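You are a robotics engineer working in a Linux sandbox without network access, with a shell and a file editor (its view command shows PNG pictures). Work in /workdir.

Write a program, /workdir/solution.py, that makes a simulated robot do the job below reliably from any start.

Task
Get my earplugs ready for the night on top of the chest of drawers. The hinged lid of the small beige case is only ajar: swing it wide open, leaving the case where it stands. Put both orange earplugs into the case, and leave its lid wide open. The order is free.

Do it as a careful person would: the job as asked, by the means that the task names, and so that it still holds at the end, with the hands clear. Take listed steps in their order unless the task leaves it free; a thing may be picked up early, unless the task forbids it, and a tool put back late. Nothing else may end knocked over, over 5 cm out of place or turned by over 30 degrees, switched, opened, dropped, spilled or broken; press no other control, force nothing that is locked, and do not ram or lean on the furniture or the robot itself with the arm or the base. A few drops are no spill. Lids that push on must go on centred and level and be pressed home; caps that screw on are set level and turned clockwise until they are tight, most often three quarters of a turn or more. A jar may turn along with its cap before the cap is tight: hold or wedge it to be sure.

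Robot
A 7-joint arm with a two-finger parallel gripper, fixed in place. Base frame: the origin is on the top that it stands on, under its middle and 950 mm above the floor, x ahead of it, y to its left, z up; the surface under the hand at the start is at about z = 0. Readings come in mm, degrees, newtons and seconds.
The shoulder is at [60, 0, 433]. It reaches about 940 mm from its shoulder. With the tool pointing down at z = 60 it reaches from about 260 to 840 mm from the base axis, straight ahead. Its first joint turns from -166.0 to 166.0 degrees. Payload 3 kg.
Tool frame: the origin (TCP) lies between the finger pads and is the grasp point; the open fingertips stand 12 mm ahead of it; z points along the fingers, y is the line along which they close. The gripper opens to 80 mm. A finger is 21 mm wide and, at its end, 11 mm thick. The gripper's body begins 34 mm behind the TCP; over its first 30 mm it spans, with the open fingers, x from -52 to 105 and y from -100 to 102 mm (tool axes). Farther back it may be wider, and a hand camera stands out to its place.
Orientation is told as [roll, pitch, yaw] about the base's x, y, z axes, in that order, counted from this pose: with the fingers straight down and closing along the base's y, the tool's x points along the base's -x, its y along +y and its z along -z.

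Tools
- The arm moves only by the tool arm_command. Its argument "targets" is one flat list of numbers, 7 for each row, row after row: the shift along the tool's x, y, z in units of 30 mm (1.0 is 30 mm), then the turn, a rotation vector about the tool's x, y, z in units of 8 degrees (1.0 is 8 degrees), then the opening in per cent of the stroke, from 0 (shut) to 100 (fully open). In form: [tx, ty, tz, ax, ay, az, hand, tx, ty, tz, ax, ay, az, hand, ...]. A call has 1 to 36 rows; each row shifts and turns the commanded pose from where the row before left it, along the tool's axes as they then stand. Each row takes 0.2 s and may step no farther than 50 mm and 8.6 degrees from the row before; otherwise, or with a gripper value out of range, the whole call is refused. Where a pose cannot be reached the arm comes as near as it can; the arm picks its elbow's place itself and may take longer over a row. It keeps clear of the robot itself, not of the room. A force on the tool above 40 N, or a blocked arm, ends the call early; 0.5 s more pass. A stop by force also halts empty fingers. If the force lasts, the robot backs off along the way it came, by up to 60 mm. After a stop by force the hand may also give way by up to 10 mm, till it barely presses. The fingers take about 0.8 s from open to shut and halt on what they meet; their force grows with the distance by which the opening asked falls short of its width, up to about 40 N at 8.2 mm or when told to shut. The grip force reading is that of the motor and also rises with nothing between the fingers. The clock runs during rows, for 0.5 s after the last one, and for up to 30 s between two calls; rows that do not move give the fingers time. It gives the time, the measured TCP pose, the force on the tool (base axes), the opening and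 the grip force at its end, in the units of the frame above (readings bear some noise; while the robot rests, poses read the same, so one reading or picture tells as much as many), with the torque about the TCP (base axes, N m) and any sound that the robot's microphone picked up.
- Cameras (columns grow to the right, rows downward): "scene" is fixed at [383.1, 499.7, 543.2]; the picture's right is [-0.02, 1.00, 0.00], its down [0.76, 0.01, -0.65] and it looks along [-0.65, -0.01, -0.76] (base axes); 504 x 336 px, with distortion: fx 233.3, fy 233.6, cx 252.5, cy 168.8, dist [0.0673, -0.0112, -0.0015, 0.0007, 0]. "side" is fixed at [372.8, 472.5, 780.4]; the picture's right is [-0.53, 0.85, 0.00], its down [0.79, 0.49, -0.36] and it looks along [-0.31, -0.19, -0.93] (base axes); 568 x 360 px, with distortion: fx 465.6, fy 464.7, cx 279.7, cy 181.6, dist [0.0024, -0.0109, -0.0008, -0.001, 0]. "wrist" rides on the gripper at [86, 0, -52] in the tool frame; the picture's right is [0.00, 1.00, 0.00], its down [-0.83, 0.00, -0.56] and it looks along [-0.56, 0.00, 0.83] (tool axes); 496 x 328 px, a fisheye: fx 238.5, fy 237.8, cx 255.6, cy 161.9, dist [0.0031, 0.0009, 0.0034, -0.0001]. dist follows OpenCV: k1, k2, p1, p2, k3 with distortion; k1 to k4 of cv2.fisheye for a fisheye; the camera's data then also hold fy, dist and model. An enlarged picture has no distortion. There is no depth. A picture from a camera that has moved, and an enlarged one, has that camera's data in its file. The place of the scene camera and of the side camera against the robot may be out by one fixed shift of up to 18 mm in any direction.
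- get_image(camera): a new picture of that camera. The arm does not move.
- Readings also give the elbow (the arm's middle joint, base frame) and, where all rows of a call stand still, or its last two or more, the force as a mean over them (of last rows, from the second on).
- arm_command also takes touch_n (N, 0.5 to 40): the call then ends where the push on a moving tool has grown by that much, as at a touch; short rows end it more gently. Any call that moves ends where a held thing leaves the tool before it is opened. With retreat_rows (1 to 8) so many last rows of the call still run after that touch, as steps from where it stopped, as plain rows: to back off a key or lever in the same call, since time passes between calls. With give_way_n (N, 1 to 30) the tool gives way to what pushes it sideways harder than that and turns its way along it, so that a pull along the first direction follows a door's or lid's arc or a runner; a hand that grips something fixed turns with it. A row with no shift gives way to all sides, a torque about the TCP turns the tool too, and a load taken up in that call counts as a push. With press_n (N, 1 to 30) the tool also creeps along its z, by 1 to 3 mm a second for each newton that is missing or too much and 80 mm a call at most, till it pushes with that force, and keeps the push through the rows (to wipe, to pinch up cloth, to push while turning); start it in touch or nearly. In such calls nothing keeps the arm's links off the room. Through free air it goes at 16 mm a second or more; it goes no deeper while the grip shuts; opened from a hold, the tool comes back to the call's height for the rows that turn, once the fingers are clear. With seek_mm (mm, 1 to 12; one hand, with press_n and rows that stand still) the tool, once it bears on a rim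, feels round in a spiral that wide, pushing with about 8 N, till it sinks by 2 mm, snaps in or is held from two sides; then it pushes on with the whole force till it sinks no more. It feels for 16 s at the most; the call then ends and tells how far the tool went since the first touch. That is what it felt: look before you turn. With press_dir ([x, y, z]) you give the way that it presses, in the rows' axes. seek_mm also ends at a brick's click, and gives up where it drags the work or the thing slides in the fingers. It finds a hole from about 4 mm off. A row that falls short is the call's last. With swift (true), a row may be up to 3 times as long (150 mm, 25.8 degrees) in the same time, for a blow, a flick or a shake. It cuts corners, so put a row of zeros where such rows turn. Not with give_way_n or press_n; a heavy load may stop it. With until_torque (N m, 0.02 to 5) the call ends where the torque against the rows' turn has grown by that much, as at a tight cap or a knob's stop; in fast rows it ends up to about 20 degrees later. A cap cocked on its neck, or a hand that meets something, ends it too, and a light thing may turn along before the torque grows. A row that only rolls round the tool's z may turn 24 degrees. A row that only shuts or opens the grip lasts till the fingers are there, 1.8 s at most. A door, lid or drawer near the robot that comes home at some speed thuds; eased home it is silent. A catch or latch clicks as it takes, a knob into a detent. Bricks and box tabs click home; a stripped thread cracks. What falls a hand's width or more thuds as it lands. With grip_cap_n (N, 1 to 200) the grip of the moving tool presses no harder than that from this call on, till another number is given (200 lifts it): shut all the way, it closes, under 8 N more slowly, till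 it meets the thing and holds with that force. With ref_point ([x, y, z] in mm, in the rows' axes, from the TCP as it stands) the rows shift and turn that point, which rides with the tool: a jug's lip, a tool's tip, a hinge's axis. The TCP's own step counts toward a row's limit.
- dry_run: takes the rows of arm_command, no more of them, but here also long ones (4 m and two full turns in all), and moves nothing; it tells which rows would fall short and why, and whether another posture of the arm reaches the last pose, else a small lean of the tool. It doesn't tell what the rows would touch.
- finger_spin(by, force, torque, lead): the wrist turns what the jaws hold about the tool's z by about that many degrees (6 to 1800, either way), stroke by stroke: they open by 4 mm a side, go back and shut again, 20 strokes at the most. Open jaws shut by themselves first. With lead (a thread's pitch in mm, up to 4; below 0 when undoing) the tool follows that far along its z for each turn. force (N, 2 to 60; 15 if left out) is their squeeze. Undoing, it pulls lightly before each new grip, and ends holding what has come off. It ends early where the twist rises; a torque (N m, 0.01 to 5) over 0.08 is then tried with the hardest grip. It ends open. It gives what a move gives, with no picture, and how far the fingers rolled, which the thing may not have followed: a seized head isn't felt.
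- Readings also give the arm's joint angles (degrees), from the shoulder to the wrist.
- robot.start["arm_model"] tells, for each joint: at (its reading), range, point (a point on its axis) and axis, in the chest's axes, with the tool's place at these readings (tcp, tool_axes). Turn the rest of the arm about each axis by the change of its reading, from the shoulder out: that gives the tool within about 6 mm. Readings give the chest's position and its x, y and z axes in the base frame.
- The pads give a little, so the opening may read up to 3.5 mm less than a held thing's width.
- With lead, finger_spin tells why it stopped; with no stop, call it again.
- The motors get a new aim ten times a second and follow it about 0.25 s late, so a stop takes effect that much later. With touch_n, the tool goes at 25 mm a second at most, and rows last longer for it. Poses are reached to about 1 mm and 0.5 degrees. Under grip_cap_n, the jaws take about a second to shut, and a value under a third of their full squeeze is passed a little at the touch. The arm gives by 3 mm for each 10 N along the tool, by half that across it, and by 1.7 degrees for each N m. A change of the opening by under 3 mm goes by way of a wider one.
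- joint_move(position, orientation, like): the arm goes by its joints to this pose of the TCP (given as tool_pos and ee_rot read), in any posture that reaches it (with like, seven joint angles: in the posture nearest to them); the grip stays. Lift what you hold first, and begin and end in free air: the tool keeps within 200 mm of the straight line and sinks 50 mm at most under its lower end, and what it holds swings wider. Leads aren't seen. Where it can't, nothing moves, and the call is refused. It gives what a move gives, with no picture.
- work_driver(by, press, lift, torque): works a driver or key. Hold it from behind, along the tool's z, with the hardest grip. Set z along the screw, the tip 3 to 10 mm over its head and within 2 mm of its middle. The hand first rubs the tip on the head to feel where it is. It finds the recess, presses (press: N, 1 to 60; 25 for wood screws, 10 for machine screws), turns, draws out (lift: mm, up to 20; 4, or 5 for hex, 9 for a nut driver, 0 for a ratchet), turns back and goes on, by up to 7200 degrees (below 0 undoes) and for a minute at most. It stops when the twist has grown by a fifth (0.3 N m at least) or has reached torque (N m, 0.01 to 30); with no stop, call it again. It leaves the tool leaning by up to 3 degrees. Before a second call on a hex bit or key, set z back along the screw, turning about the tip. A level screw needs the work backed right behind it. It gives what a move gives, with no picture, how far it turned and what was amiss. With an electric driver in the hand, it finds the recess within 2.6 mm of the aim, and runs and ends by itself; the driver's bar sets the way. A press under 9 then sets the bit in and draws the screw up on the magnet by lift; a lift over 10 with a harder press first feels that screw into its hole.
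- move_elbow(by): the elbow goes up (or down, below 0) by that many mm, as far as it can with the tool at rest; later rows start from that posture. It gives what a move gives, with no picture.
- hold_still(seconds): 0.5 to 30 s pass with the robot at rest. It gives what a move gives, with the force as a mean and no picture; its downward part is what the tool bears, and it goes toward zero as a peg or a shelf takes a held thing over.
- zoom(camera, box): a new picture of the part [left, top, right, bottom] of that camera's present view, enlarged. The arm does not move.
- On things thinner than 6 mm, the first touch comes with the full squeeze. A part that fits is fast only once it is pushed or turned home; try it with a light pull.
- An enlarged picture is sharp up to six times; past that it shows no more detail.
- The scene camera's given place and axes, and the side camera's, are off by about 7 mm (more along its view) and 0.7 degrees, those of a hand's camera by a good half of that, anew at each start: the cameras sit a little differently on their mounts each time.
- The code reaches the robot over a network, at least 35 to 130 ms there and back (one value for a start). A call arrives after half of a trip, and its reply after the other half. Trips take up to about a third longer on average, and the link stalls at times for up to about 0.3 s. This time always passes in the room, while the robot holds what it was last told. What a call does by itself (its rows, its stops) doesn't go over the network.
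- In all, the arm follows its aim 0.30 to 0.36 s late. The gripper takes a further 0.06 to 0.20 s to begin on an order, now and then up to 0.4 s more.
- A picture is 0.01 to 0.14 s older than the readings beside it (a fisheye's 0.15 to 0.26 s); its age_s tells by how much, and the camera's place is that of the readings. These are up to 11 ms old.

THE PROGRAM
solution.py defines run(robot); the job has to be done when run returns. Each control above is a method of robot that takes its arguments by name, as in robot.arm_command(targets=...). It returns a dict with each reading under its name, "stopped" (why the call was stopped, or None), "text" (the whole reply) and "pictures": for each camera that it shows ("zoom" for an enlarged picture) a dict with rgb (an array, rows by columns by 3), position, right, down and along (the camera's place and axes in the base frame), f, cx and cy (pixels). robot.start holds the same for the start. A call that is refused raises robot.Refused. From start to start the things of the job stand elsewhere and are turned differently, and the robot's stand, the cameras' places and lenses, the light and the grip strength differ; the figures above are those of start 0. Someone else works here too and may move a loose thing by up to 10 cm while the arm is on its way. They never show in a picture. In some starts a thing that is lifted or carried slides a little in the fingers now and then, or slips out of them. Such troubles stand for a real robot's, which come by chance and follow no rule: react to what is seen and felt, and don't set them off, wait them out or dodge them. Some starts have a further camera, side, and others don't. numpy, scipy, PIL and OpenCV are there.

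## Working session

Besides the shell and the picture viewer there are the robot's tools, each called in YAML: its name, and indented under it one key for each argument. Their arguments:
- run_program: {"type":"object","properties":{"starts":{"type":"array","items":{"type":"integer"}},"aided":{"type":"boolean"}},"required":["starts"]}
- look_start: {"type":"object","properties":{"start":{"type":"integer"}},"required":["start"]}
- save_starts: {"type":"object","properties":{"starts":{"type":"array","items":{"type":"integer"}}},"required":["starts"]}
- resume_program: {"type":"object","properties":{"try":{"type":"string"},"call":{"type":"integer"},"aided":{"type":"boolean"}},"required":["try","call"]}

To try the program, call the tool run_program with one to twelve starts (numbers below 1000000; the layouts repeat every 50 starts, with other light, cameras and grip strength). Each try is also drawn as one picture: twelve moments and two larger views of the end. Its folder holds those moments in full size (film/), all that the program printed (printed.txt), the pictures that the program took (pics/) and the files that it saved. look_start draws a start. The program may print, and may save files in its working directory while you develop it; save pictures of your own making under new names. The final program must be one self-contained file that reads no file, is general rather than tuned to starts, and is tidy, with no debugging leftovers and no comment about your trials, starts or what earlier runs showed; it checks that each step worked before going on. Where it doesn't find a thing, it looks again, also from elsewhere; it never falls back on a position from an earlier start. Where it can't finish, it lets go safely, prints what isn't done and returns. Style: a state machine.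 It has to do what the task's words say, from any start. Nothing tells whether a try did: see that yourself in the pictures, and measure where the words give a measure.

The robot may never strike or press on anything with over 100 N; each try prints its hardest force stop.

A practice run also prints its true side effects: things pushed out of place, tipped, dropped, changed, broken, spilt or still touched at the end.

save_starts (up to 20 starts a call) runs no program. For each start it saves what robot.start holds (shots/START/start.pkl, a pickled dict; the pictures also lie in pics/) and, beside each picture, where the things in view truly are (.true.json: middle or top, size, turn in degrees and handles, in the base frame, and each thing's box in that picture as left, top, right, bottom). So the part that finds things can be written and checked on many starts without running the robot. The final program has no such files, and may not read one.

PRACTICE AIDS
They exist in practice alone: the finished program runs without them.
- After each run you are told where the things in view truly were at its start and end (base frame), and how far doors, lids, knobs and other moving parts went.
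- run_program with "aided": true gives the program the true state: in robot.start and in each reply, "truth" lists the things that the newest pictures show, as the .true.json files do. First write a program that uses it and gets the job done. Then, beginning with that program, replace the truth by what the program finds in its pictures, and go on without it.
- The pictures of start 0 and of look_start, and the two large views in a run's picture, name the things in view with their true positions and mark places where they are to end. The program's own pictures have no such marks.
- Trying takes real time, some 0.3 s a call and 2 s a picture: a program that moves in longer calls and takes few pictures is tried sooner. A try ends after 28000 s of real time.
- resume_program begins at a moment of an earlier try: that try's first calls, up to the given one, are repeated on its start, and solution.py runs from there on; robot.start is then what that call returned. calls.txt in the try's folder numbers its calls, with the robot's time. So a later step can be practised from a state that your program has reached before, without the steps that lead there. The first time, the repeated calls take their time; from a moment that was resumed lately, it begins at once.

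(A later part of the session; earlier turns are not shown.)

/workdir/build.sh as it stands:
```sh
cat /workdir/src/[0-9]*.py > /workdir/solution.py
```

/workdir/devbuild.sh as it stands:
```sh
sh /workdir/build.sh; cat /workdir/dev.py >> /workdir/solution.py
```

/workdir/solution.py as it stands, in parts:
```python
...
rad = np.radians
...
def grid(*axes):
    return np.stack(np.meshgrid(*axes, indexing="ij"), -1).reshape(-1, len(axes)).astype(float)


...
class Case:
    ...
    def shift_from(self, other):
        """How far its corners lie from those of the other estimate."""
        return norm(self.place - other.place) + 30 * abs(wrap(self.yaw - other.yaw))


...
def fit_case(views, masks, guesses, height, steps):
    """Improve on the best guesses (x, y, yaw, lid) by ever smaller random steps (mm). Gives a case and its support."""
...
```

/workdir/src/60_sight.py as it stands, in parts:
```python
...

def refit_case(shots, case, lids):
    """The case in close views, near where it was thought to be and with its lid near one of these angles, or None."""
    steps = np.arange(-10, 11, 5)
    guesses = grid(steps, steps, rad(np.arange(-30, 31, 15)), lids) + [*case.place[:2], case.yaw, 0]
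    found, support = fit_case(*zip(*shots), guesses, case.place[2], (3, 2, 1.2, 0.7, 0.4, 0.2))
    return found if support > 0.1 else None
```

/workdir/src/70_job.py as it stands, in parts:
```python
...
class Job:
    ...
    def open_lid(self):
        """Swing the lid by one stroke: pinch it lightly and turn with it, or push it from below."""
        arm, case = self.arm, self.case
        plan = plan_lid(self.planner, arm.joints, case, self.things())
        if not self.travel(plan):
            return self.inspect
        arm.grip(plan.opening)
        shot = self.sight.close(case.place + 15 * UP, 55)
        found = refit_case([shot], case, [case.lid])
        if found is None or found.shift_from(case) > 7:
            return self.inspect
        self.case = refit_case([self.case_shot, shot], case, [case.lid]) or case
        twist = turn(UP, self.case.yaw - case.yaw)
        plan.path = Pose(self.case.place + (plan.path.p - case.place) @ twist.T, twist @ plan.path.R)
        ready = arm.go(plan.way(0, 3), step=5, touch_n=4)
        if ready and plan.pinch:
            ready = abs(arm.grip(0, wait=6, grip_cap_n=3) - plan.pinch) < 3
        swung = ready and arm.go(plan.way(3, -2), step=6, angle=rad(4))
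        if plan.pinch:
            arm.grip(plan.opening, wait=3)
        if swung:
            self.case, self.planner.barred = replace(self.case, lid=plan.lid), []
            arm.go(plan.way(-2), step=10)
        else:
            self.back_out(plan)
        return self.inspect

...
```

```bash
cd /workdir; cat src/40_plan.py src/42_views.py src/44_lid.py src/46_carry.py; cat dev.py lg.sh
```

```text
# ---------------------------------------------------------------- planning

HAND_DOTS = np.vstack([corners_of(HAND_BOXES[:5]), grid([-35, 35], np.arange(-75, 76, 25), [-30, -110]),
                       grid([0], [-50, 0, 50], [TIP])])
NO_DOTS = np.zeros((0, 3))


def lowest_tip(R, opening):
    """How far below the TCP the fingers reach, for each orientation."""
    return -(R[..., 2, :] @ corners_of(finger_boxes(opening)).T).min(-1)


def clearance(poses, fingers, dots):
    """The least distance from the hand's body and these finger boxes to the points, at each pose."""
    low, high = poses.p.reshape(-1, 3).min(0), poses.p.reshape(-1, 3).max(0)
    dots = dots[box_distance(dots, (low + high) / 2, (high - low) / 2) < 170]
    local = ((dots - poses.p[..., None, :]) @ poses.R).astype(np.float32)
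    boxes = zip(np.concatenate([HAND_BOXES, fingers]).astype(np.float32), HAND_ROUNDING.tolist() + [0] * len(fingers))
    return np.min([box_distance(local, *box, rounding).min(-1, initial=170) for box, rounding in boxes], 0)


@dataclass
class Plan:
    path: Pose
    posture: np.ndarray     # at the path's first pose
    opening: float
    cost: float

    def way(self, start=None, stop=None):
        return [self.path[k] for k in range(len(self.path))[start:stop]]


class Planner:
    """Judges poses, paths and postures by their room: the mm left to the nearest obstacle."""

    def __init__(self, kinematics):
        self.kin = kinematics
        self.chest = None
        self.doubt = 0.0      # how far off the wall and the top may be
        self.barred = []      # postures that the arm failed to reach

    def stand_room(self, points):
        room = box_distance(points, *STAND)
        for x, y, radius, top in POSTS:
            room = np.minimum(room, np.maximum(norm(points[..., :2] - [x, y]) - radius, points[..., 2] - top))
        return room

    def hand_room(self, poses, opening):
        """Room between the hand and the wall, the top (the fingers may touch it) and the robot's stand."""
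        def extent(direction, boxes, rounding):
            local = direction @ poses.R
            return (local @ boxes[:, 0].T + np.abs(local) @ (boxes[:, 1] - rounding[:, None]).T + rounding).max(-1)

        fingers, inward = finger_boxes(opening), heading(self.chest.bearing)
        to_wall = np.maximum(extent(inward, HAND_BOXES, HAND_ROUNDING), extent(inward, fingers, np.zeros(len(fingers))))
        wall = self.chest.out(poses.p) + WALL_GAP - to_wall
        top = poses.p[..., 2] - self.chest.height - extent(-UP, HAND_BOXES, HAND_ROUNDING)
        stand = self.stand_room(poses.p[..., None, :] + HAND_DOTS @ np.swapaxes(poses.R, -1, -2)).min(-1) - 12
        return np.minimum(np.minimum(wall, top) - self.doubt, stand)

    def link_room(self, q):
        balls, radii = self.kin.link_balls(q)
        room = np.minimum(self.chest.out(balls) + WALL_GAP, balls[..., 2] - self.chest.height - 30) - self.doubt
        room[:, 6:] = np.minimum(room[:, 6:], self.stand_room(balls[:, 6:]))
        return (room - radii).min(1) - 8

    def postures(self, poses, now):
        """Several postures for each pose, with the elbow swung and the forearm twisted: (poses, kinds, 7)."""
        swings, twists = rad(np.vstack([grid([-75, -45, -20, 0, 20, 45, 75], [0]), grid([-30, 0, 30], [-130, 130])])).T
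        seeds = np.tile(rad([0, 20, 0, 125, 0, 40, 0]), (len(poses), len(swings) + 1, 1))
        offset = poses.p - self.kin.points[0]
        seeds[:, 1:, 0] = np.arctan2(offset[:, 1], offset[:, 0])[:, None] + swings
        seeds[:, 1:, 2], seeds[:, 1:, 4] = -swings, twists
        seeds[:, 0] = now
        q, poses = seeds.reshape(-1, 7), poses[np.repeat(np.arange(len(poses)), len(swings) + 1)]
        middle = (self.kin.low[6] + self.kin.high[6]) / 2
        for rounds in (6, 14):
            local = np.einsum("nij,ni->nj", self.kin.tool_poses(q).R, poses.R[:, :, 0])
            q[:, 6] = middle + wrap(q[:, 6] + np.arctan2(local[:, 1], local[:, 0]) - middle)
            q, _ = self.kin.solve(q, poses, rounds)
        return q.reshape(seeds.shape)

    def follow(self, q, paths):
        """Run postures (n, 7) along paths (n, steps). Gives the last postures, the room, and the strain."""
        room, strain = np.full(len(q), np.inf), np.zeros(len(q))
        for k in range(paths.p.shape[1]):
            after, miss = self.kin.solve(q, paths[:, k], 3)
            room = np.minimum(room, np.where(miss < 1.5, self.link_room(after), -np.inf))
            swing = np.abs(after - q).max(1)
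            strain = np.maximum(strain, 12 * ramp(self.kin.joint_room(after), rad(15), 0) ** 2 + 20 * ramp(swing, 0.3, 0.7))
            room[self.kin.joint_room(after) < rad(2)] = -np.inf
            q = after
        return q, room, strain

    def can_follow(self, now, path):
        _, room, strain = self.follow(now[None], path[None])
        return room[0] > 0 and strain[0] < 25

    def choose(self, paths, costs, now, opening, obstacles, need, floor=4.0):
        """The best plan among these paths, or None.

        Obstacles are (finger boxes, points to keep them and the body off). The hand and the links need `need` of room,
        and the fingertips stay `floor` above the top.
        """
        hand = self.hand_room(paths, opening).min(1)
        tips = (paths.p[..., 2] - lowest_tip(paths.R, opening)).min(1) - self.chest.height
        costs = np.where((hand >= need) & (tips >= floor), costs + 20 * ramp(hand, need + 16, need) ** 2, np.inf)
        order, best, tried = np.argsort(costs)[:np.isfinite(costs).sum()], None, 0
        for picks in np.split(order, np.arange(50, len(order), 50)) if len(order) else []:
            if best and (costs[picks[0]] + 4 > best.cost or tried > 250):
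                break
            for fingers, dots in obstacles:
                gap = clearance(paths[picks], fingers, dots).min(1) if len(picks) else np.zeros(0)
                costs[picks] += 25 * ramp(gap, 9, 2) ** 2
                picks = picks[gap > 2]
            if not len(picks):
                continue
            tried += len(picks)
            q = self.postures(paths[picks, 0], now)
            picks, q = np.repeat(picks, q.shape[1]), q.reshape(-1, 7)
            _, room, strain = self.follow(q, paths[picks])
            total = (costs[picks] + strain + 25 * ramp(room, need + 50, need) ** 2
                     + 5 * np.abs(q[:, 2]) + 1.5 * np.abs(q[:, 4]) + 1.5 * norm(q - now)
                     + sum(60 * ramp(norm(q - barred), 1, 0) for barred in self.barred))
            total[room < need] = np.inf
            if total.min() < (best.cost if best else np.inf):
                best = Plan(paths[picks[total.argmin()]], q[total.argmin()], opening, total.min())
        return best

    def swing_room(self, a, b, opening, case):
        """Room along straight moves of the joints from postures a to postures b, on the way only."""
        a, b = np.broadcast_arrays(np.atleast_2d(a), np.atleast_2d(b))
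        share = np.linspace(0, 1, 17)
        q = (a[:, None] + (b - a)[:, None] * share[:, None]).reshape(-1, 7)
        poses = self.kin.tool_poses(q)
        dots = poses.p[:, None] + HAND_DOTS @ poses.R.transpose(0, 2, 1)
        above = dots[..., 2] - self.chest.height - self.doubt
        if case is not None:
            above = np.minimum(above, np.maximum(above - 35, norm(dots[..., :2] - case.place[:2]) - 40))
        room = np.min([self.hand_room(poses, opening), self.link_room(q), above.min(1) - 25], 0).reshape(len(a), -1)
        # The ends are given; between them ask for more room the farther the path has come from both.
        ends = room[:, :1] * (1 - share) + room[:, -1:] * share
        return (room - np.minimum(ends - 4, 20))[:, 1:-1].min(1)

    def raised(self, q, opening, case):
        """The posture with the hand higher and farther from the wall, if it can go straight there; else q."""
        for up, out in ((80, 50), (80, 0), (40, 20)):
            pose = self.kin.tool_poses(q[None]).moved(up * UP - out * heading(self.chest.bearing))
            higher, miss = self.kin.solve(q[None], pose, 8)
            if miss[0] < 2 and self.link_room(higher)[0] > 0 and self.swing_room(q, higher, opening, case)[0] >= 0:
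                return higher[0]
        return q

    def route(self, now, goal, opening, case):
        """Postures that lead to the goal by straight moves of the joints, or None."""
        if self.swing_room(now, goal, opening, case)[0] >= 0:
            return [goal]
        first, last = self.raised(now, opening, case), self.raised(goal, opening, case)
        between = self.detour(first, last, opening, case)
        if between is None:
            return None
        stops = [first, *between, last, goal]
        return [stop for before, stop in zip([now] + stops, stops) if stop is not before]

    def detour(self, now, goal, opening, case):
        """Up to two postures high over the top by which the arm can swing from one posture to the other, or None."""
        if self.swing_room(now, goal, opening, case)[0] >= 0:
            return []
        ends = self.chest.along(self.kin.tool_poses(np.array([now, goal])).p)
        spots = [self.chest.point(along, out, up + self.doubt) for along, out, up in product(ends, (180, 260, 340), (170, 280))]
        poses = stack([Pose(spot, tool_axes(yaw)) for spot in spots for yaw in rad(np.arange(0, 360, 45))])
        vias = self.postures(poses, (now + goal) / 2).reshape(-1, 7)
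        room = np.minimum(self.link_room(vias), self.hand_room(self.kin.tool_poses(vias), opening))
        vias = vias[(room > 20) & (self.kin.joint_room(vias) > 0.1)]
        if not len(vias):
            return None
        leave, arrive = self.swing_room(now, vias, opening, case) >= 0, self.swing_room(vias, goal, opening, case) >= 0
        if (leave & arrive).any():
            both = vias[leave & arrive]
            return [both[(norm(both - now) + norm(both - goal)).argmin()]]
        for first in sorted(vias[leave], key=lambda q: norm(q - now))[:20 * arrive.any()]:
            seconds = vias[arrive][self.swing_room(first, vias[arrive], opening, case) >= 0]
            if len(seconds):
                return [first, seconds[(norm(seconds - first) + norm(seconds - goal)).argmin()]]
        return None


def cheapest(plans):
    return min(filter(None, plans), key=lambda plan: plan.cost, default=None)


# ---------------------------------------------------------------- where to look from

def target_hidden(case, target, eyes):
    return 80 * case.hides(target[None], eyes[:, None])[:, 0]


def case_unclear(case, target, eyes):
    """The lid may hide the tray, and its angle shows badly from straight before its face."""
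    floor = case.place + grid([-15, 0, 15], [-18, -8, 4], [8]) @ case.axes.T
    facing = np.abs((eyes - target) @ case.lid_axes[:, 2]) / norm(eyes - target)
    return 80 * case.hides(floor, eyes[:, None]).mean(1) + 50 * ramp(facing, 0.6, 1)


def plan_view(planner, now, opening, target, distance, bearing, slant, case, fault):
    """A pose from which the camera looks at the target, about along this bearing and `slant` off straight down.

    If the case's place is known, fault(case, target, eyes) adds to the cost of each of the camera's places.
    """
    turns, slants, scales, raised = grid(rad(np.arange(-180, 180, 15)), rad([5, 15, 25, 35, 45]), [1, 1.25, 1.5], rad([0, 10, 20])).T
    bearings = bearing + turns
    R = tool_axes(bearings, CAMERA_TILT - slants - raised, bearings)
    eyes = target - (distance * scales)[:, None] * (np.sin(slants)[:, None] * heading(bearings) - np.cos(slants)[:, None] * UP)
    costs = 15 * np.abs(turns) + 40 * np.abs(slants - slant) + 20 * (scales - 1) + 20 * raised
    obstacles = []
    if case is not None:
        costs += fault(case, target, eyes)
        obstacles.append((finger_boxes(opening), case.dots() + 20 * UP))
    return planner.choose(shifted_paths(R, [eyes - R @ CAMERA_PLACE]), costs, now, opening, obstacles, need=14)


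# ---------------------------------------------------------------- swinging the lid

@dataclass
class Stroke(Plan):
    """A plan for the lid. Its path has three poses that lead to the lid, the stroke, and two poses of retreat."""
    lid: float            # the angle at which it leaves the lid
    pinch: float = 0.0    # the width that the fingers close on, if they do


def plan_pinch(planner, now, case, things):
    """A stroke in which the hand pinches the lid across its width and turns with it as far as there is room; or None."""
    width, left = 2 * LID_BOX[1, 0], LID_STOP - rad(1) - case.lid
    spans = [left / parts for parts in (1, 1.4, 2, 3, 5) if parts == 1 or left / parts > rad(12)]
    flip, lean, radius, span = grid([-np.pi / 2, np.pi / 2], rad(np.arange(-70, 61, 7)), [34, 26], spans).T
    R = case.axes @ tool_axes(flip, lean, np.pi / 2)
    tcp = case.hinge + (LID_BOX[0] * UP - np.outer(radius, [0, 1, 0])) @ case.lid_axes.T - 4 * R[:, :, 2]

    # Turning about a line just behind the hinge eases the case up rather than pressing on it.
    pivot = case.hinge + case.axes[:, 1]
    shares, backs = np.array([[0, 0, *np.linspace(0, 1, 9), 1, 1], [45, 20, *np.zeros(9), 20, 45]])
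    swings = turn(-case.axes[:, 0], np.outer(span, shares).ravel()).reshape(len(span), -1, 3, 3)
    R = swings @ R[:, None]
    paths = Pose(pivot + (swings @ (tcp - pivot)[:, None, :, None])[..., 0] - backs[:, None] * R[..., 2], R)

    steepest = np.maximum(np.abs(lean), np.abs(lean + span))
    costs = 0.3 * (34 - radius) + 9 * (left / span - 1) + 8 * (span < left) + 12 * ramp(steepest, rad(35), rad(75))
    wide, tray = finger_boxes(width + 14), case.place + surface_dots(TRAY_BOX, 4) @ case.axes.T
    plan = planner.choose(paths, costs, now, width + 14, [(wide, things), (wide, tray), (finger_boxes(width), tray)], need=5)
    return plan and Stroke(**vars(plan), lid=case.lid + plan.path[0].gap_to(plan.path[-1])[1], pinch=width)


@dataclass
class Pushes:
    """A batch of ways to hold a fingertip under the lid: the hand's axes, the tip on the tool, its place along the lid."""
    R: np.ndarray
    tip: np.ndarray
    x: np.ndarray
    dots: np.ndarray        # on the working fingers, in the tool frame

    RADIUS = 35.0           # of the tip from the hinge

    @classmethod
    def every(cls, case, fingers):
        toward, lean, roll = grid(rad(np.arange(-120, 121, 10)), rad([15, 30, 38, 45, 52]), rad(np.arange(0, 360, 15))).T
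        toward = toward + case.yaw - np.pi / 2
        R = tool_axes(toward + roll, lean, toward)
        corners = corners_of(fingers)
        corners = corners[corners[:, 2] > TIP - 1]
        lead = np.exp((R[:, :, 2] + 1.2 * UP)[:, None] @ R @ corners.T / 2)[:, 0]
        kind, x = grid(np.arange(len(R)), np.arange(-20, 21, 4)).T
        kind, tips = kind.astype(int), lead @ corners / lead.sum(1, keepdims=True)
        return cls(R[kind], tips[kind], x, np.vstack([surface_dots(box, 3 if box[0, 2] > -5 else 8) for box in fingers]))

    def __getitem__(self, index):
        return Pushes(self.R[index], self.tip[index], self.x[index], self.dots)

    def touch(self, case, dx=0.0, dy=0.0):
        """How far under the lid the shifted tips must stay for the fingers just to touch it, and where along it they touch."""
        def batch(k):
            offsets = (self.dots - self.tip[k, None]) @ (self.R[k].transpose(0, 2, 1) @ case.lid_axes)
            x, y, z = np.moveaxis(offsets, -1, 0).astype(np.float32, order="C")
            x += self.x[k, None] + dx
            y += dy - self.RADIUS
            reach = np.max([z - 4 * np.maximum(np.maximum(np.abs(x) - wide, np.abs(y - middle) - deep) + 0.7, 0) - level + thick
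                            for (_, middle, level), (wide, deep, thick) in (LID_BOX.tolist(), TAB_BOX.tolist())], 0)
            weights = np.exp(1.5 * (reach - reach.max(1, keepdims=True)))
            return reach.max(1), (weights * x).sum(1) / weights.sum(1)
        return in_batches(batch, len(self.R))

    def tcps(self, case, depth):
        """The TCPs that put the tips this far under the lid."""
        spots = np.column_stack(np.broadcast_arrays(self.x, -self.RADIUS, -depth))
        return case.hinge + spots @ case.lid_axes.T - (self.R @ self.tip[..., None])[..., 0]

    def slopes(self, case):
        """How steeply the lid would slip off the fingers; 0 where they push squarely."""
        depth, *around = (self.touch(case, *shift)[0] for shift in ((0, 0), (-2.5, 0), (2.5, 0), (0, -2.5), (0, 2.5)))
        return norm(np.abs(np.array(around) - depth).reshape(2, 2, -1).max(1).T) / 2.5

    def gaps(self, case, tcp):
        """The distance between the working fingers and the case."""
        return in_batches(lambda k: [case.distance(tcp[k, None] + self.dots @ self.R[k].transpose(0, 2, 1)).min(1)], len(tcp))[0]


def plan_push(planner, now, case, things, opening, working, offset_limit):
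    """A short stroke in which the `working` fingers slip under the lid and push it within this much of its middle; or None."""
    end = LID_STOP + rad(3) if case.lid > LID_STOP - rad(34) else case.lid + rad(26)      # the lid lags a little
    stages = [replace(case, lid=angle) for angle in np.linspace(case.lid, end, 4)]
    fingers = finger_boxes(opening).reshape(2, -1, 2, 3)
    pushes = Pushes.every(case, np.vstack(fingers[working]))
    for stage in stages[::3]:
        pushes = pushes[planner.hand_room(Pose(pushes.tcps(stage, 4), pushes.R), opening) > 4]
    pushes = pushes[np.abs(pushes.touch(stages[2])[1]) < offset_limit]

    # The fingers come in along the lid, a little below it, and must touch nothing on the way.
    normal = case.lid_axes[:, 2]
    entry = pushes.tcps(case, pushes.touch(case)[0] + 4)
    outward = (pushes.R[:, :, 2] @ normal)[:, None] * normal - pushes.R[:, :, 2]
    outward /= norm(outward)[:, None] + 1e-9
    gap = np.full(len(entry), np.inf)
    for back in (0, 6, 14, 24):
        gap = np.minimum(gap, pushes.gaps(case, entry + back * outward))
        pushes, entry, outward, gap = (part[gap > 2] for part in (pushes, entry, outward, gap))
    if not len(gap):
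        return None

    # Off its middle, a push slides and turns the light case once the lid is past about 50 degrees.
    depths, offsets = np.moveaxis([pushes.touch(stage) for stage in stages], 1, 0)
    risk = np.interp([stage.lid for stage in stages], rad([45, 62]), [0.3, 3])
    slopes = np.array([pushes.slopes(stage) for stage in stages])
    costs = 20 * (slopes ** 2).mean(0) + 10 * slopes.max(0) ** 2 + 12 * ramp(gap, 3.8, 2) + (risk * np.abs(offsets.T)).max(1)
    costs[slopes.max(0) > 1.5] = np.inf

    places = [pushes.tcps(stage, depth) for stage, depth in zip(stages, depths)]
    outside, free, away = entry + 24 * outward, places[-1] - 9 * stages[-1].lid_axes[:, 2], 35 * UP - 15 * pushes.R[:, :, 2]
    paths = shifted_paths(pushes.R, [outside + away, outside, entry, *places, free, free + away])
    idle = np.delete(fingers, working, 0).reshape(-1, 2, 3)
    swept = np.vstack([stage.dots()[::2] for stage in stages[::3]])
    plan = planner.choose(paths, costs, now, opening, [(finger_boxes(opening), things), (idle, swept)], need=5)
    return plan and Stroke(**vars(plan), lid=end - rad(5))


def plan_lid(planner, now, case, things):
    """The next stroke on the lid: a pinch, or where the wall leaves no good room for that, a push."""
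    plans = [plan_pinch(planner, now, case, things)]
    for good_enough, offset_limit in ((70, 5), (45, 30)):
        if cheapest(plans) and cheapest(plans).cost < good_enough:
            break
        plans += [plan_push(planner, now, case, things, opening, working, offset_limit)
                  for opening, working in ((20, [0, 1]), (0, [0, 1]), (STROKE, [0]), (STROKE, [1]))]
    return cheapest(plans)


# ---------------------------------------------------------------- carrying a plug

def plan_pick(planner, now, plug, things):
    """A descent that brings the open fingertips down to either side of the plug, or None."""
    plans = []
    for opening, across, skews, extra in ((26, 0, (-30, -15, 0, 15, 30), 0), (16, 0, (0,), 15), (36, 90, (-12, 0, 12), 30)):
        flip, skew, lean, off = grid([0, np.pi], rad(skews), rad([-28, -14, 0, 14, 28]), [-6, 0, 6] if across else [-3, 0, 3]).T
        yaw = np.arctan2(plug.axis[1], plug.axis[0]) + rad(across) + flip + skew
        R = tool_axes(yaw, lean, yaw)
        low = plug.place + off[:, None] * heading(yaw) - (TIP - PLUG_RADIUS) * R[:, :, 2]
        low[:, 2] = plug.place[2] - PLUG_RADIUS + lowest_tip(R, opening)
        costs = extra + 35 * np.abs(skew) + 60 * np.abs(lean) + 2 * np.abs(off)
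        paths = shifted_paths(R, [low + up * UP for up in (HOVER, 30, 12, 0)])
        plans.append(planner.choose(paths, costs, now, opening, [(finger_boxes(opening), things)], need=4, floor=-1))
        if plans[-1] and plans[-1].cost < 40:
            break
    return cheapest(plans)


def plan_drop(planner, now, case, held, width, inside):
    """A descent that brings the held plug (in the tool's frame) just over a free part of the tray, or None."""
    opening = width + 9
    yaw, lean, toward = np.vstack([grid(rad(np.arange(0, 360, 15)), [0], [0]),
                                   grid(rad(np.arange(0, 360, 15)), rad([12, 24, 36]), rad(np.arange(0, 360, 45)))]).T
    R = tool_axes(case.yaw + yaw, lean, case.yaw + toward)
    kind, spot = np.indices((len(R), 25)).reshape(2, -1)
    spots, R, lean = grid(np.linspace(-9, 9, 5), np.linspace(-6, 6, 5), [0])[spot], R[kind], lean[kind]
    axes = R @ held.axis @ case.axes
    line = spots[:, None] + np.linspace(-0.5, 0.5, 5)[:, None] * axes[:, None] * PLUG_LENGTH
    spare = -box_distance(line[..., :2], 0, CAVITY, 3).max(1)
    sides = -box_distance((spots[:, None] + [[-0.3], [0.3]] * axes[:, None] * PLUG_LENGTH)[..., :2], 0, CAVITY).max(1) - PLUG_RADIUS
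    costs = 40 * ramp(spare, 7, 0) ** 2 + 30 * ramp(sides, 5, 0) ** 2 + 30 * lean
    if len(inside):
        costs += 45 * ramp(norm(line[:, :, None, :2] - case.to_tray(inside[::13])[:, :2]).min(-1), 7, 0).mean(1)
    else:       # to one side, leaving the other plug a place that the lid does not hinder
        costs += 10 * ramp(np.abs(np.cross(spots, axes)[:, 2]), 7, 0) + 8 * ramp(spots[:, 1], 0, -6)
    low = case.place + spots @ case.axes.T - R @ held.place
    under = PLUG_RADIUS + np.abs(axes[:, 2]) * PLUG_LENGTH / 2 - (R @ held.place)[:, 2]
    low[:, 2] = case.place[2] + TRAY[2] + 2.5 + np.maximum(lowest_tip(R, opening), under)
    good = (spare > 1) & (sides > 0)
    paths = shifted_paths(R, [low + up * UP for up in (HOVER, 35, 16, 0)])[good]
    return planner.choose(paths, costs[good], now, opening, [(finger_boxes(opening), case.lid_dots())], need=4)




# ================= dev logging
import pickle, time as _t, traceback
np.set_printoptions(precision=1, suppress=True, linewidth=200)
_L = []; _S = []; _TR = {}
def _log(*a):
    _L.append(' '.join(str(x) for x in a))
def _wrapf(name, fmt):
    f = globals()[name]
    def g(*a, **k):
        t = _t.process_time(); r = f(*a, **k)
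        _log('   ', name, fmt(r, a), '(%.1fs)' % (_t.process_time() - t)); return r
    globals()[name] = g
def _true_case():
    c, l = _TR.get('beige earplug case'), _TR.get('earplug case lid')
    if c and l: return Case(np.array([*c[0]['centre'][:2], c[0]['foot_top_z'][0]]), rad(c[0]['yaw']), rad(l[0]['now']))
def _cs(c):
    if c is None: return None
    T = _true_case()
    s = f'{c.place} yaw {np.degrees(c.yaw):.1f} lid {np.degrees(c.lid):.1f}'
    return s + (f' ERR {T.to_tray(c.place)} {np.degrees(wrap(c.yaw-T.yaw)):.1f} {np.degrees(c.lid-T.lid):.1f}' if T else '')
def _ps(p): return p and f'[{p.place} yaw {np.degrees(np.arctan2(p.axis[1],p.axis[0])):.0f} len {p.length:.1f}]'
def _pl(p, a=None):
    if p is None: return None
    return f'cost {p.cost:.0f} op {p.opening:.0f} lean {np.degrees(np.arccos(np.clip(-p.path.R[0][2,2],-1,1))):.0f} at {p.path.p[-1]} q {np.degrees(p.posture).round()}'
_wrapf('fit_case', lambda r, a: f'{len(a[0])}v {_cs(r[0])} sup {r[1]:.2f}')
_wrapf('calibrate', lambda r, a: f'{r[0][:3]} {np.degrees(r[0][3:])} z {r[1]:.1f} n {r[2]}')
_wrapf('refine_chest', lambda r, a: f'{r[0].back} {np.degrees(r[0].bearing):.1f} con {r[1]:.2f}')
_wrapf('fit_chest', lambda r, a: f'{r[0].back} {np.degrees(r[0].bearing):.1f} score {r[1]:.2f}')
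_wrapf('plug_spots', lambda r, a: np.array(r).round().tolist())
_wrapf('plugs_around', lambda r, a: ' '.join(_ps(p) for p in r) + ' T ' + str([(t['centre'], t['yaw']) for t in _TR.get('orange earplug', [])]))
def _held_true(pose): return [((np.array(t['centre']) - pose.p) @ pose.R).round(1).tolist() for t in _TR.get('orange earplug', []) if norm(np.array(t['centre']) - pose.p) < 30]
_wrapf('plug_in_hand', lambda r, a: f'{_ps(r)} T {_held_true(a[1])}')
_AREA = []; _JOB = []
_wrapf('in_tray', lambda r, a: (_AREA.append(round(float(r[1]),2)) or '') + f'amount {r[1]:.2f} T ' + str([(a[2].to_tray(np.array(t['centre'])).round().tolist(), t['tilt']) for t in _TR.get('orange earplug', [])]))
for _n in ('plan_pick', 'plan_view'): _wrapf(_n, _pl)
_wrapf('plan_lid', lambda r, a: f'{_pl(r)} ' + (f'pinch {r.pinch} to {np.degrees(r.lid):.0f}' if r else ''))
_wrapf('plan_drop', lambda r, a: f'{_pl(r)} spot {r and a[2].to_tray(r.path.p[-1] + r.path.R[-1] @ a[3].place)} axis {r and r.path.R[-1] @ a[3].axis @ a[2].axes}')
class _Robot:
    def __init__(s, r): s.r = r; s.start = r.start; s.Refused = r.Refused; s.n = 0; s.truth(r.start)
    def truth(s, o):
        if o.get('pictures') and o.get('truth'):
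            new = {}
            for t in o['truth']:
                if t not in new.get(t['name'], []): new.setdefault(t['name'], []).append(t)
            _TR.update(new)
    def __getattr__(s, name):
        def f(**k):
            s.n += 1
            try: o = getattr(s.r, name)(**k)
            except s.Refused as e:
                _log('    REFUSED', s.n, name, str(e)[:200]); raise
            s.truth(o)
            if o.get('stopped'): _log('    STOP', s.n, name, o['stopped'], o.get('tool_pos'), o.get('force'))
            if name in ('zoom', 'get_image'): _log('    pic', s.n); _S.append([s.n, None])
            if 'sound' in o and o['sound']: _log('    SOUND', o['sound'])
            return o
        return f
def _wrapm(cls, name, fmt):
    f = getattr(cls, name)
    def g(self, *a, **k):
        r = f(self, *a, **k); fmt(self, r, a); return r
    g.__name__ = name; setattr(cls, name, g)
def _shot(self, r, a): _S[-1][1:] = [r[0].picture, {k: v for k, v in self.arm.reading.items() if k != 'pictures'}, self.mount.copy(), dict(_TR)]
_wrapm(Sight, 'shot', _shot)
_wrapm(Job, 'travel', lambda s, r, a: r or _log('    TRAVEL FAILED', np.degrees(s.arm.joints).round()))
_wrapm(Arm, 'grip', lambda s, r, a: _log('    grip', a[0], '->', r, s.reading['finger_force'], s.pose.p, s.reading['force']))
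_SEQ = []
for _n in [n for n in ('find_chest survey search inspect open_lid choose_plug pick check_hold drop withdraw put_down').split() if hasattr(Job, n)]:
    def _mk(f, n):
        def g(self):
            _log(n, 'call', self.arm.robot.n, 't', self.arm.reading['time_s']); _SEQ.append(n); return f(self)
        g.__name__ = n; return g
    setattr(Job, _n, _mk(getattr(Job, _n), _n))
def run(robot):
    job = Job(_Robot(robot))
    _JOB.append(job)
    try: job.run()
    except Exception: print(traceback.format_exc()[-900:])
    print(' '.join({'find_chest': 'F', 'survey': 'V', 'search': 'S', 'inspect': 'i', 'open_lid': 'L', 'choose_plug': 'c', 'pick': 'P', 'check_hold': 'h', 'drop': 'D', 'withdraw': 'W'}.get(n, n) for n in _SEQ))
    print('areas', [a for a in _AREA if a], 'stops', sum('STOP' in l and 'as was asked' not in l for l in _L), 'travelfail', sum('TRAVEL' in l for l in _L))
    open('log.txt', 'w').write('\n'.join(_L) + '\n')
    pickle.dump({'shots': _S, 'chest': job.chest and (job.chest.back, job.chest.bearing)}, open('shots.pkl', 'wb'))
grep -v -e '    pic' -e 'plan_view cost' -e 'as was asked' -e fit_chest -e refine_chest "$1/log.txt" | sed -e 's/  */ /g' -e 's/ T \[(.*//' | cut -c1-${2:-170}
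```

```bash
cd /workdir; python - <<'E'
import re
p='src/60_sight.py'; s=open(p).read()
i=s.index('def refit_case')
s=s[:i]+'''def fit_near(shots, case, lids):
    """The best fit to close views near this case, with the lid near one of these angles. Gives it and its support."""
    steps = np.arange(-10, 11, 5)
    guesses = grid(steps, steps, rad(np.arange(-30, 31, 15)), lids) + [*case.place[:2], case.yaw, 0]
    return fit_case(*zip(*shots), guesses, case.place[2], (3, 2, 1.2, 0.7, 0.4, 0.2))


def refit_case(shots, case, lids):
    """The case in close views, near where it was thought to be, or None."""
    found, support = fit_near(shots, case, lids)
    return found if support > 0.1 else None


def confirm_case(shot, case):
    """The case if a view, which may show it poorly, bears out that it has not moved; else None."""
    found, support = fit_near([shot], case, [case.lid])
    if support < -0.15 or found.shift_from(case) > 6.5:
        return None
    return found if support > 0.1 else case


'''
open(p,'w').write(s)
p='src/70_job.py'; s=open(p).read()
s=s.replace('''        found = refit_case([shot], case, [case.lid])
        if found is None or found.shift_from(case) > 7:
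            return self.inspect
''','''        if not confirm_case(shot, case):
            return self.inspect
''')
s=s.replace('''        found = refit_case([shot], case, [case.lid])
        if found is None or found.shift_from(case) > 6:
            return self.inspect
''','''        found = confirm_case(shot, case)
        if not found:
            return self.inspect
''')
open(p,'w').write(s)
E
sh devbuild.sh; python -c "import ast;ast.parse(open('solution.py').read())"; grep -n confirm_case solution.py
```

```text
1310:def confirm_case(shot, case):
1492:        if not confirm_case(shot, case):
1568:        found = confirm_case(shot, case)
```

run_program:
  starts: [4,46,48,19,10,5,3,7]
  aided: true

```text
start 4: the program ran to its end; ended at 268 s after 149 calls; force stops 0; side effects: none; picture: runs/025_start4/film.png
truly, at the start (base frame, mm): earplug case lid middle [252.0, 503.0, 28.0], turned to 29.6 degrees (shut 0.0, open 115.0); orange earplug middle [198.0, 481.0, 4.0], turned 135.0 degrees; beige earplug case middle [252.0, 507.0, 8.0], turned 172.0 degrees; orange earplug middle [311.0, 453.0, 4.0], turned 135.0 degrees; face cloth middle [2.0, 113.0, 3.0]
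truly, at the end (base frame, mm): earplug case lid middle [249.0, 473.0, 33.0], turned to 112.3 degrees (shut 0.0, open 115.0); orange earplug middle [218.0, 485.0, 4.0], turned 159.0 degrees; beige earplug case middle [253.0, 505.0, 8.0], turned 172.0 degrees; orange earplug middle [260.0, 504.0, 9.0], turned 134.0 degrees; black usb charger middle [474.0, 389.0, 13.0], turned -135.0 degrees; face cloth middle [2.0, 113.0, 3.0]
truly, parts that move: earplug case lid turns from 0 (shut) to 115 (open) degrees: 29.6 at the start, 29.1 to 112.3 on the way, 112.3 at the end
Stopped because the step 'pick' keeps failing. Not done: only 1 of the 2 earplugs were seen in the case.
F V S i L i L i c P h D i c P h i c P c P c P c P c P c P c P c P c P c P c P c P c
areas [0.96, 0.97] stops 0 travelfail 12

start 46: the program ran to its end; ended at 263 s after 159 calls; force stops 0; side effects: none; picture: runs/025_start46/film.png
truly, at the start (base frame, mm): earplug case lid middle [251.0, 443.0, 28.0], turned to 29.6 degrees (shut 0.0, open 115.0); orange earplug middle [198.0, 481.0, 4.0], turned 135.0 degrees; beige earplug case middle [249.0, 440.0, 8.0], turned -33.0 degrees; orange earplug middle [311.0, 453.0, 4.0], turned 135.0 degrees; black usb charger middle [474.0, 389.0, 13.0], turned -135.0 degrees
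truly, at the end (base frame, mm): earplug case lid middle [269.0, 472.0, 33.0], turned to 115.0 degrees (shut 0.0, open 115.0); orange earplug middle [233.0, 444.0, 17.0], turned 117.0 degrees; beige earplug case middle [251.0, 444.0, 8.0], turned -33.0 degrees; orange earplug middle [288.0, 457.0, 4.0], turned 107.0 degrees; black usb charger middle [474.0, 389.0, 13.0], turned -135.0 degrees
truly, parts that move: earplug case lid turns from 0 (shut) to 115 (open) degrees: 29.6 at the start, 29.6 to 115 on the way, 115 at the end
Stopped because the step 'pick' keeps failing. Not done: only 1 of the 2 earplugs were seen in the case.
F V S i L i L i c P h D i c P h i c P h i c P c P c P c P c P c P c P c P c P c P c P c
areas [0.53, 0.53, 0.53] stops 0 travelfail 11

start 48: the program ran to its end; ended at 327 s after 144 calls; force stops 0; side effects: none; picture: runs/025_start48/film.png
truly, at the start (base frame, mm): earplug case lid middle [96.0, 510.0, 28.0], turned to 29.6 degrees (shut 0.0, open 115.0); orange earplug middle [163.0, 445.0, 4.0], turned 135.0 degrees; beige earplug case middle [95.0, 514.0, 8.0], turned -176.0 degrees; orange earplug middle [276.0, 417.0, 4.0], turned 135.0 degrees; black usb charger middle [438.0, 354.0, 13.0], turned -135.0 degrees
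truly, at the end (base frame, mm): earplug case lid middle [93.0, 473.0, 33.0], turned to 111.3 degrees (shut 0.0, open 115.0); orange earplug middle [96.0, 501.0, 9.0], turned -34.0 degrees; beige earplug case middle [96.0, 504.0, 8.0], turned 175.0 degrees; orange earplug middle [82.0, 507.0, 9.0], turned 150.0 degrees; black usb charger middle [438.0, 354.0, 13.0], turned -135.0 degrees
truly, parts that move: earplug case lid turns from 0 (shut) to 115 (open) degrees: 29.6 at the start, 29.6 to 111.3 on the way, 111.3 at the end; top chest drawer slides from 0 (shut) to 343 (open) mm: 0 at the start, 0 to 0 on the way, 0 at the end; second chest drawer slides from 0 (shut) to 343 (open) mm: 0 at the start, 0 to 0 on the way, 0 at the end
Done: both earplugs lie in the case and its lid is wide open.
F V S i L i L i L i L i c P h D i c P h D i c W
areas [0.87, 1.92] stops 0 travelfail 0

start 19: the program ran to its end; ended at 333 s after 165 calls; force stops 0; side effects: none; picture: runs/025_start19/film.png
truly, at the start (base frame, mm): earplug case lid middle [101.0, 511.0, 28.0], turned to 29.6 degrees (shut 0.0, open 115.0); orange earplug middle [163.0, 445.0, 4.0], turned 135.0 degrees; beige earplug case middle [97.0, 513.0, 8.0], turned -114.0 degrees; orange earplug middle [276.0, 417.0, 4.0], turned 135.0 degrees; black usb charger middle [438.0, 354.0, 13.0], turned -135.0 degrees
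truly, at the end (base frame, mm): earplug case lid middle [130.0, 499.0, 33.0], turned to 115.0 degrees (shut 0.0, open 115.0); orange earplug middle [94.0, 498.0, 9.0], turned -108.0 degrees; beige earplug case middle [100.0, 513.0, 8.0], turned -115.0 degrees; orange earplug middle [107.0, 527.0, 9.0], turned -117.0 degrees; black usb charger middle [438.0, 354.0, 13.0], turned -135.0 degrees
truly, parts that move: earplug case lid turns from 0 (shut) to 115 (open) degrees: 29.6 at the start, 29.1 to 115 on the way, 115 at the end
Done: both earplugs lie in the case and its lid is wide open.
F V S i L i L i L i L i c P h D i c P h D i c W
areas [0.88, 1.82] stops 0 travelfail 0

start 10: the program ran to its end; ended at 237 s after 114 calls; force stops 0; side effects: none; picture: runs/025_start10/film.png
truly, at the start (base frame, mm): earplug case lid middle [378.0, 129.0, 178.0], turned to 29.6 degrees (shut 0.0, open 115.0); orange earplug middle [420.0, -100.0, 154.0], turned -90.0 degrees; beige earplug case middle [381.0, 131.0, 158.0], turned 126.0 degrees; orange earplug middle [360.0, 0.0, 154.0], turned -90.0 degrees; face cloth middle [819.0, 21.0, 153.0]; black usb charger middle [290.0, 160.0, 163.0], turned 0.0 degrees; top chest drawer middle [600.0, 54.0, 10.0], slid to 0.0 (shut 0.0, open 343.0)
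truly, at the end (base frame, mm): earplug case lid middle [352.0, 109.0, 183.0], turned to 115.0 degrees (shut 0.0, open 115.0); orange earplug middle [374.0, 128.0, 159.0], turned -95.0 degrees; beige earplug case middle [379.0, 129.0, 158.0], turned 127.0 degrees; orange earplug middle [373.0, 142.0, 159.0], turned 98.0 degrees; black usb charger middle [290.0, 160.0, 163.0], turned 0.0 degrees
truly, parts that move: earplug case lid turns from 0 (shut) to 115 (open) degrees: 29.6 at the start, 29.5 to 115 on the way, 115 at the end; top chest drawer slides from 0 (shut) to 343 (open) mm: 0 at the start, 0 to 0 on the way, 0 at the end; second chest drawer slides from 0 (shut) to 343 (open) mm: 0 at the start, 0 to 0 on the way, 0 at the end
Done: both earplugs lie in the case and its lid is wide open.
F V S i L i L i c P h D i c P h D i c W
areas [0.86, 1.92] stops 0 travelfail 0

start 5: the program ran to its end; ended at 426 s after 183 calls; force stops 0; side effects: none; picture: runs/025_start5/film.png
truly, at the start (base frame, mm): earplug case lid middle [257.0, -177.0, 178.0], turned to 29.6 degrees (shut 0.0, open 115.0); orange earplug middle [226.0, -368.0, 154.0], turned -135.0 degrees; beige earplug case middle [260.0, -175.0, 158.0], turned 132.0 degrees; orange earplug middle [255.0, -255.0, 154.0], turned -135.0 degrees; face cloth middle [594.0, -564.0, 153.0]; black usb charger middle [318.0, -92.0, 163.0], turned -45.0 degrees; top chest drawer middle [463.0, -386.0, 10.0], slid to 0.0 (shut 0.0, open 343.0)
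truly, at the end (base frame, mm): earplug case lid middle [225.0, -199.0, 183.0], turned to 115.0 degrees (shut 0.0, open 115.0); orange earplug middle [259.0, -190.0, 159.0], turned -66.0 degrees; beige earplug case middle [249.0, -177.0, 158.0], turned 132.0 degrees; orange earplug middle [247.0, -179.0, 159.0], turned -49.0 degrees; black usb charger middle [318.0, -92.0, 163.0], turned -45.0 degrees
truly, parts that move: earplug case lid turns from 0 (shut) to 115 (open) degrees: 29.6 at the start, 29.6 to 115 on the way, 115 at the end; top chest drawer slides from 0 (shut) to 343 (open) mm: 0 at the start, 0 to 0 on the way, 0 at the end; second chest drawer slides from 0 (shut) to 343 (open) mm: 0 at the start, 0 to 0 on the way, 0 at the end
Done: both earplugs lie in the case and its lid is wide open.
F V S i L i L i L i L i L i i L i L i c P h D h D h D i c P h D h D h D i c W
areas [0.86, 1.77] stops 0 travelfail 13

start 3: the program ran to its end; ended at 294 s after 141 calls; force stops 0; side effects: none; picture: runs/025_start3/film.png
truly, at the start (base frame, mm): earplug case lid middle [282.0, 266.0, 28.0], turned to 29.6 degrees (shut 0.0, open 115.0); orange earplug middle [430.0, 150.0, 4.0], turned 90.0 degrees; beige earplug case middle [286.0, 265.0, 8.0], turned 78.0 degrees; orange earplug middle [490.0, 50.0, 4.0], turned 90.0 degrees; black usb charger middle [560.0, -110.0, 13.0], turned -180.0 degrees
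truly, at the end (base frame, mm): earplug case lid middle [246.0, 272.0, 34.0], turned to 107.5 degrees (shut 0.0, open 115.0); orange earplug middle [280.0, 249.0, 9.0], turned 63.0 degrees; beige earplug case middle [271.0, 256.0, 8.0], turned 58.0 degrees; orange earplug middle [265.0, 259.0, 9.0], turned -42.0 degrees; black usb charger middle [560.0, -110.0, 13.0], turned -180.0 degrees
truly, parts that move: earplug case lid turns from 0 (shut) to 115 (open) degrees: 29.6 at the start, 29.6 to 107.5 on the way, 107.5 at the end; top chest drawer slides from 0 (shut) to 343 (open) mm: 0 at the start, 0 to 0 on the way, 0 at the end; second chest drawer slides from 0 (shut) to 343 (open) mm: 0 at the start, 0 to 0 on the way, 0 at the end
Done: both earplugs lie in the case and its lid is wide open.
F V S i L i L i L i L i c P h D h D i i c P h D i i c W
areas [0.77, 1.81] stops 0 travelfail 7

start 7: the program ran to its end; ended at 182 s after 90 calls; force stops 0; side effects: none; picture: runs/025_start7/film.png
truly, at the start (base frame, mm): earplug case lid middle [600.0, 153.0, 178.0], turned to 29.6 degrees (shut 0.0, open 115.0); orange earplug middle [420.0, -100.0, 154.0], turned -90.0 degrees; beige earplug case middle [597.0, 156.0, 158.0], turned -141.0 degrees; orange earplug middle [360.0, 0.0, 154.0], turned -90.0 degrees; black usb charger middle [290.0, 160.0, 163.0], turned 0.0 degrees; face cloth middle [819.0, 21.0, 153.0]; top chest drawer middle [600.0, 54.0, 10.0], slid to 0.0 (shut 0.0, open 343.0)
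truly, at the end (base frame, mm): earplug case lid middle [619.0, 129.0, 183.0], turned to 112.5 degrees (shut 0.0, open 115.0); orange earplug middle [598.0, 163.0, 159.0], turned -73.0 degrees; beige earplug case middle [598.0, 154.0, 158.0], turned -140.0 degrees; orange earplug middle [593.0, 146.0, 159.0], turned -125.0 degrees; black usb charger middle [290.0, 160.0, 163.0], turned 0.0 degrees; face cloth middle [819.0, 21.0, 153.0]
truly, parts that move: earplug case lid turns from 0 (shut) to 115 (open) degrees: 29.6 at the start, 29.5 to 112.5 on the way, 112.5 at the end; top chest drawer slides from 0 (shut) to 343 (open) mm: 0 at the start, 0 to 0 on the way, 0 at the end; second chest drawer slides from 0 (shut) to 343 (open) mm: 0 at the start, 0 to 0 on the way, 0 at the end
Done: both earplugs lie in the case and its lid is wide open.
F V S i L i c P h D i c P h D i c W
areas [0.93, 2.02] stops 0 travelfail 0
```

```bash
cd /workdir; sh lg.sh runs/025_start4 200 | head -90
```

```text
find_chest call 0 t 0.0
survey call 0 t 0.0
 calibrate [2.5 1.5 5.5] [-0.1 0.2 0.1] z -0.7 n 1625 (5.3s)
search call 15 t 27.8
 fit_case 3v [253. 506.4 -0.7] yaw 171.6 lid 29.6 ERR [-1. 0.4 -0.7] -0.4 -0.0 sup 0.64 (1.6s)
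 plug_spots [[310.0, 450.0, 3.0], [197.0, 480.0, 3.0]] (0.6s)
inspect call 15 t 27.8
 fit_case 1v [253.2 506.2 -0.7] yaw 171.4 lid 29.4 ERR [-1.3 0.6 -0.7] -0.6 -0.2 sup 0.61 (0.8s)
 in_tray amount 0.00
open_lid call 19 t 44.4
 plan_lid cost 26 op 68 lean 21 at [248.5 474.8 94. ] q [ 55. 49. 17. 101. -22. 55. -177.] pinch 53.6 to 72 (1.9s)
 grip 67.6 -> 67.9 0.0 [256.8 530.2 79.5] [0.4, 0.1, -0.8]
 fit_case 1v [253.2 505.8 -0.7] yaw 171.5 lid 28.9 ERR [-1.4 1. -0.7] -0.5 -0.7 sup 0.34 (0.7s)
 fit_case 2v [253.3 505.8 -0.7] yaw 172.4 lid 29.0 ERR [-1.4 1. -0.7] 0.4 -0.6 sup 0.45 (1.4s)
 grip 0 -> 53.9 5.0 [254.4 513.8 37. ] [0.7, -0.4, 0.6]
 grip 67.6 -> 67.7 0.0 [251. 490.5 50.7] [0.3, -0.2, 0.6]
inspect call 30 t 72.0
 fit_case 1v [253.6 505.1 -0.7] yaw 172.0 lid 73.3 ERR [-0.6 -0.2 -0.7] 0.0 1.1 sup 0.62 (0.8s)
 in_tray amount 0.00
open_lid call 38 t 86.0
 plan_lid cost 7 op 68 lean 21 at [246. 450.9 90.7] q [ 54. 44. 17. 108. -21. 53. 2.] pinch 53.6 to 114 (1.6s)
 grip 67.6 -> 67.7 0.0 [254. 508.4 93.5] [-1.3, -0.7, 0.2]
 fit_case 1v [253.2 504.7 -0.7] yaw 172.0 lid 71.1 ERR [-0.2 0.2 -0.7] 0.0 -1.1 sup 0.65 (0.7s)
 fit_case 2v [253.5 505. -0.7] yaw 171.9 lid 72.4 ERR [-0.5 -0.1 -0.7] -0.1 0.2 sup 0.51 (1.4s)
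 grip 0 -> 53.4 5.0 [251.4 492.2 52.6] [-0.5, 0.0, -0.1]
 grip 67.6 -> 67.4 0.0 [247.6 465.6 48.6] [0.1, -0.1, -0.3]
inspect call 48 t 112.7
 fit_case 1v [254.3 503.6 -0.7] yaw 171.9 lid 113.3 ERR [-1.4 1.2 -0.7] -0.1 1.1 sup 0.75 (0.8s)
 in_tray amount 0.00
choose_plug call 54 t 122.6
 plugs_around [[311.7 451.5 3.3] yaw 45 len 23.5]
pick call 58 t 129.0
 plan_pick cost 35 op 26 lean 14 at [316. 453.9 13.4] q [ 56. 40. 3. 119. 8. 33. -159.] (0.4s)
 grip 26 -> 25.5 0.0 [315.9 454. 71.3] [0.3, 0.4, -0.1]
 plugs_around [[311. 451.2 3.3] yaw 44 len 25.8]
 grip 0 -> 7.1 28.5 [315. 453.5 15.1] [0.1, 0.2, -0.7]
check_hold call 69 t 154.2
 plug_in_hand [[-3.4 0. 13. ] yaw -0 len 25.8] T [[-1.7, 0.0, 12.4]] (0.0s)
drop call 71 t 155.4
 plan_drop cost 4 op 16 lean 0 at [265.2 505. 37. ] q [ 68. 36. -0. 125. -0. 19. -164.] spot [-9. 0. 24.7] axis [-0.5 -0.8 0.2] (1.2s)
 plug_in_hand [[-4.7 0. 13.4] yaw -0 len 25.8] T [[-2.6, 0.2, 11.9]] (0.0s)
 fit_case 1v [254. 503.7 -0.7] yaw 172.0 lid 114.2 ERR [-1.2 1.1 -0.7] 0.0 2.0 sup 0.53 (0.6s)
 grip 16.1 -> 15.7 0.0 [266.6 505.5 37.9] [0.0, 1.0, 0.0]
inspect call 77 t 168.0
 fit_case 1v [253.9 504.4 -0.7] yaw 172.3 lid 113.3 ERR [-0.9 0.5 -0.7] 0.3 1.0 sup 0.64 (0.8s)
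 in_tray amount 0.96
choose_plug call 83 t 178.6
 plugs_around [[198.6 479.9 3.3] yaw 45 len 23.5]
pick call 89 t 190.7
 plan_pick cost 54 op 26 lean 28 at [192.7 476.6 14.8] q [ 73. 37. -0. 128. -106. 20. -34.] (0.6s)
 grip 26 -> 25.6 0.1 [192. 476.5 72.7] [0.1, 0.4, 0.0]
 plugs_around [[198.1 479.7 3.3] yaw 45 len 23.8]
 grip 0 -> 0.0 0.0 [191.3 476.5 16.7] [0.1, -0.3, -0.3]
check_hold call 101 t 215.3
 grip 26 -> 26.0 0.1 [191.9 475.6 72.6] [-1.0, 0.5, 0.4]
inspect call 104 t 218.3
 fit_case 1v [254.2 503.8 -0.7] yaw 171.7 lid 112.8 ERR [-1.3 1. -0.7] -0.3 0.5 sup 0.79 (0.8s)
 in_tray amount 0.97
choose_plug call 109 t 225.1
 plugs_around [[219.4 483.8 3.3] yaw 69 len 23.5]
pick call 113 t 231.5
 plan_pick None (0.5s)
 TRAVEL FAILED [ 76. 32. -3. 147. -6. -18. -175.]
choose_plug call 113 t 231.5
 plugs_around [[219. 484. 3.3] yaw 69 len 23.8] [[261.6 501.9 3.3] yaw 43 len 22.5]
pick call 116 t 234.5
 plan_pick None (0.6s)
 TRAVEL FAILED [ 74. 33. -3. 144. -7. -16. -174.]
choose_plug call 116 t 234.5
 plugs_around [[219. 483.9 3.3] yaw 69 len 23.9] [[261.4 501.7 3.3] yaw 43 len 22.1]
pick call 119 t 237.7
 plan_pick None (0.5s)
 TRAVEL FAILED [ 74. 33. -3. 144. -7. -16. -174.]
choose_plug call 119 t 237.7
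 plugs_around [[219. 483.9 3.3] yaw -111 len 23.9] [[261.4 501.7 3.3] yaw 43 len 22.1]
pick call 122 t 240.6
 plan_pick None (0.5s)
 TRAVEL FAILED [ 74. 33. -3. 144. -7. -16. -174.]
choose_plug call 122 t 240.6
 plugs_around [[218.9 483.9 3.3] yaw 69 len 23.9] [[261.4 501.7 3.3] yaw 43 len 21.8]
pick call 125 t 243.7
 plan_pick None (0.6s)
 TRAVEL FAILED [ 74. 33. -3. 144. -7. -16. -174.]
choose_plug call 125 t 243.7
 plugs_around [[219. 483.9 3.3] yaw 69 len 23.8] [[261.4 501.7 3.3] yaw 43 len 22.0]
pick call 128 t 246.8
 plan_pick None (0.5s)
 TRAVEL FAILED [ 74. 33. -3. 144. -7. -16. -174.]
choose_plug call 128 t 246.8
 plugs_around [[218.9 483.9 3.3] yaw 69 len 23.8] [[261.4 501.7 3.3] yaw 43 len 22.2]
```

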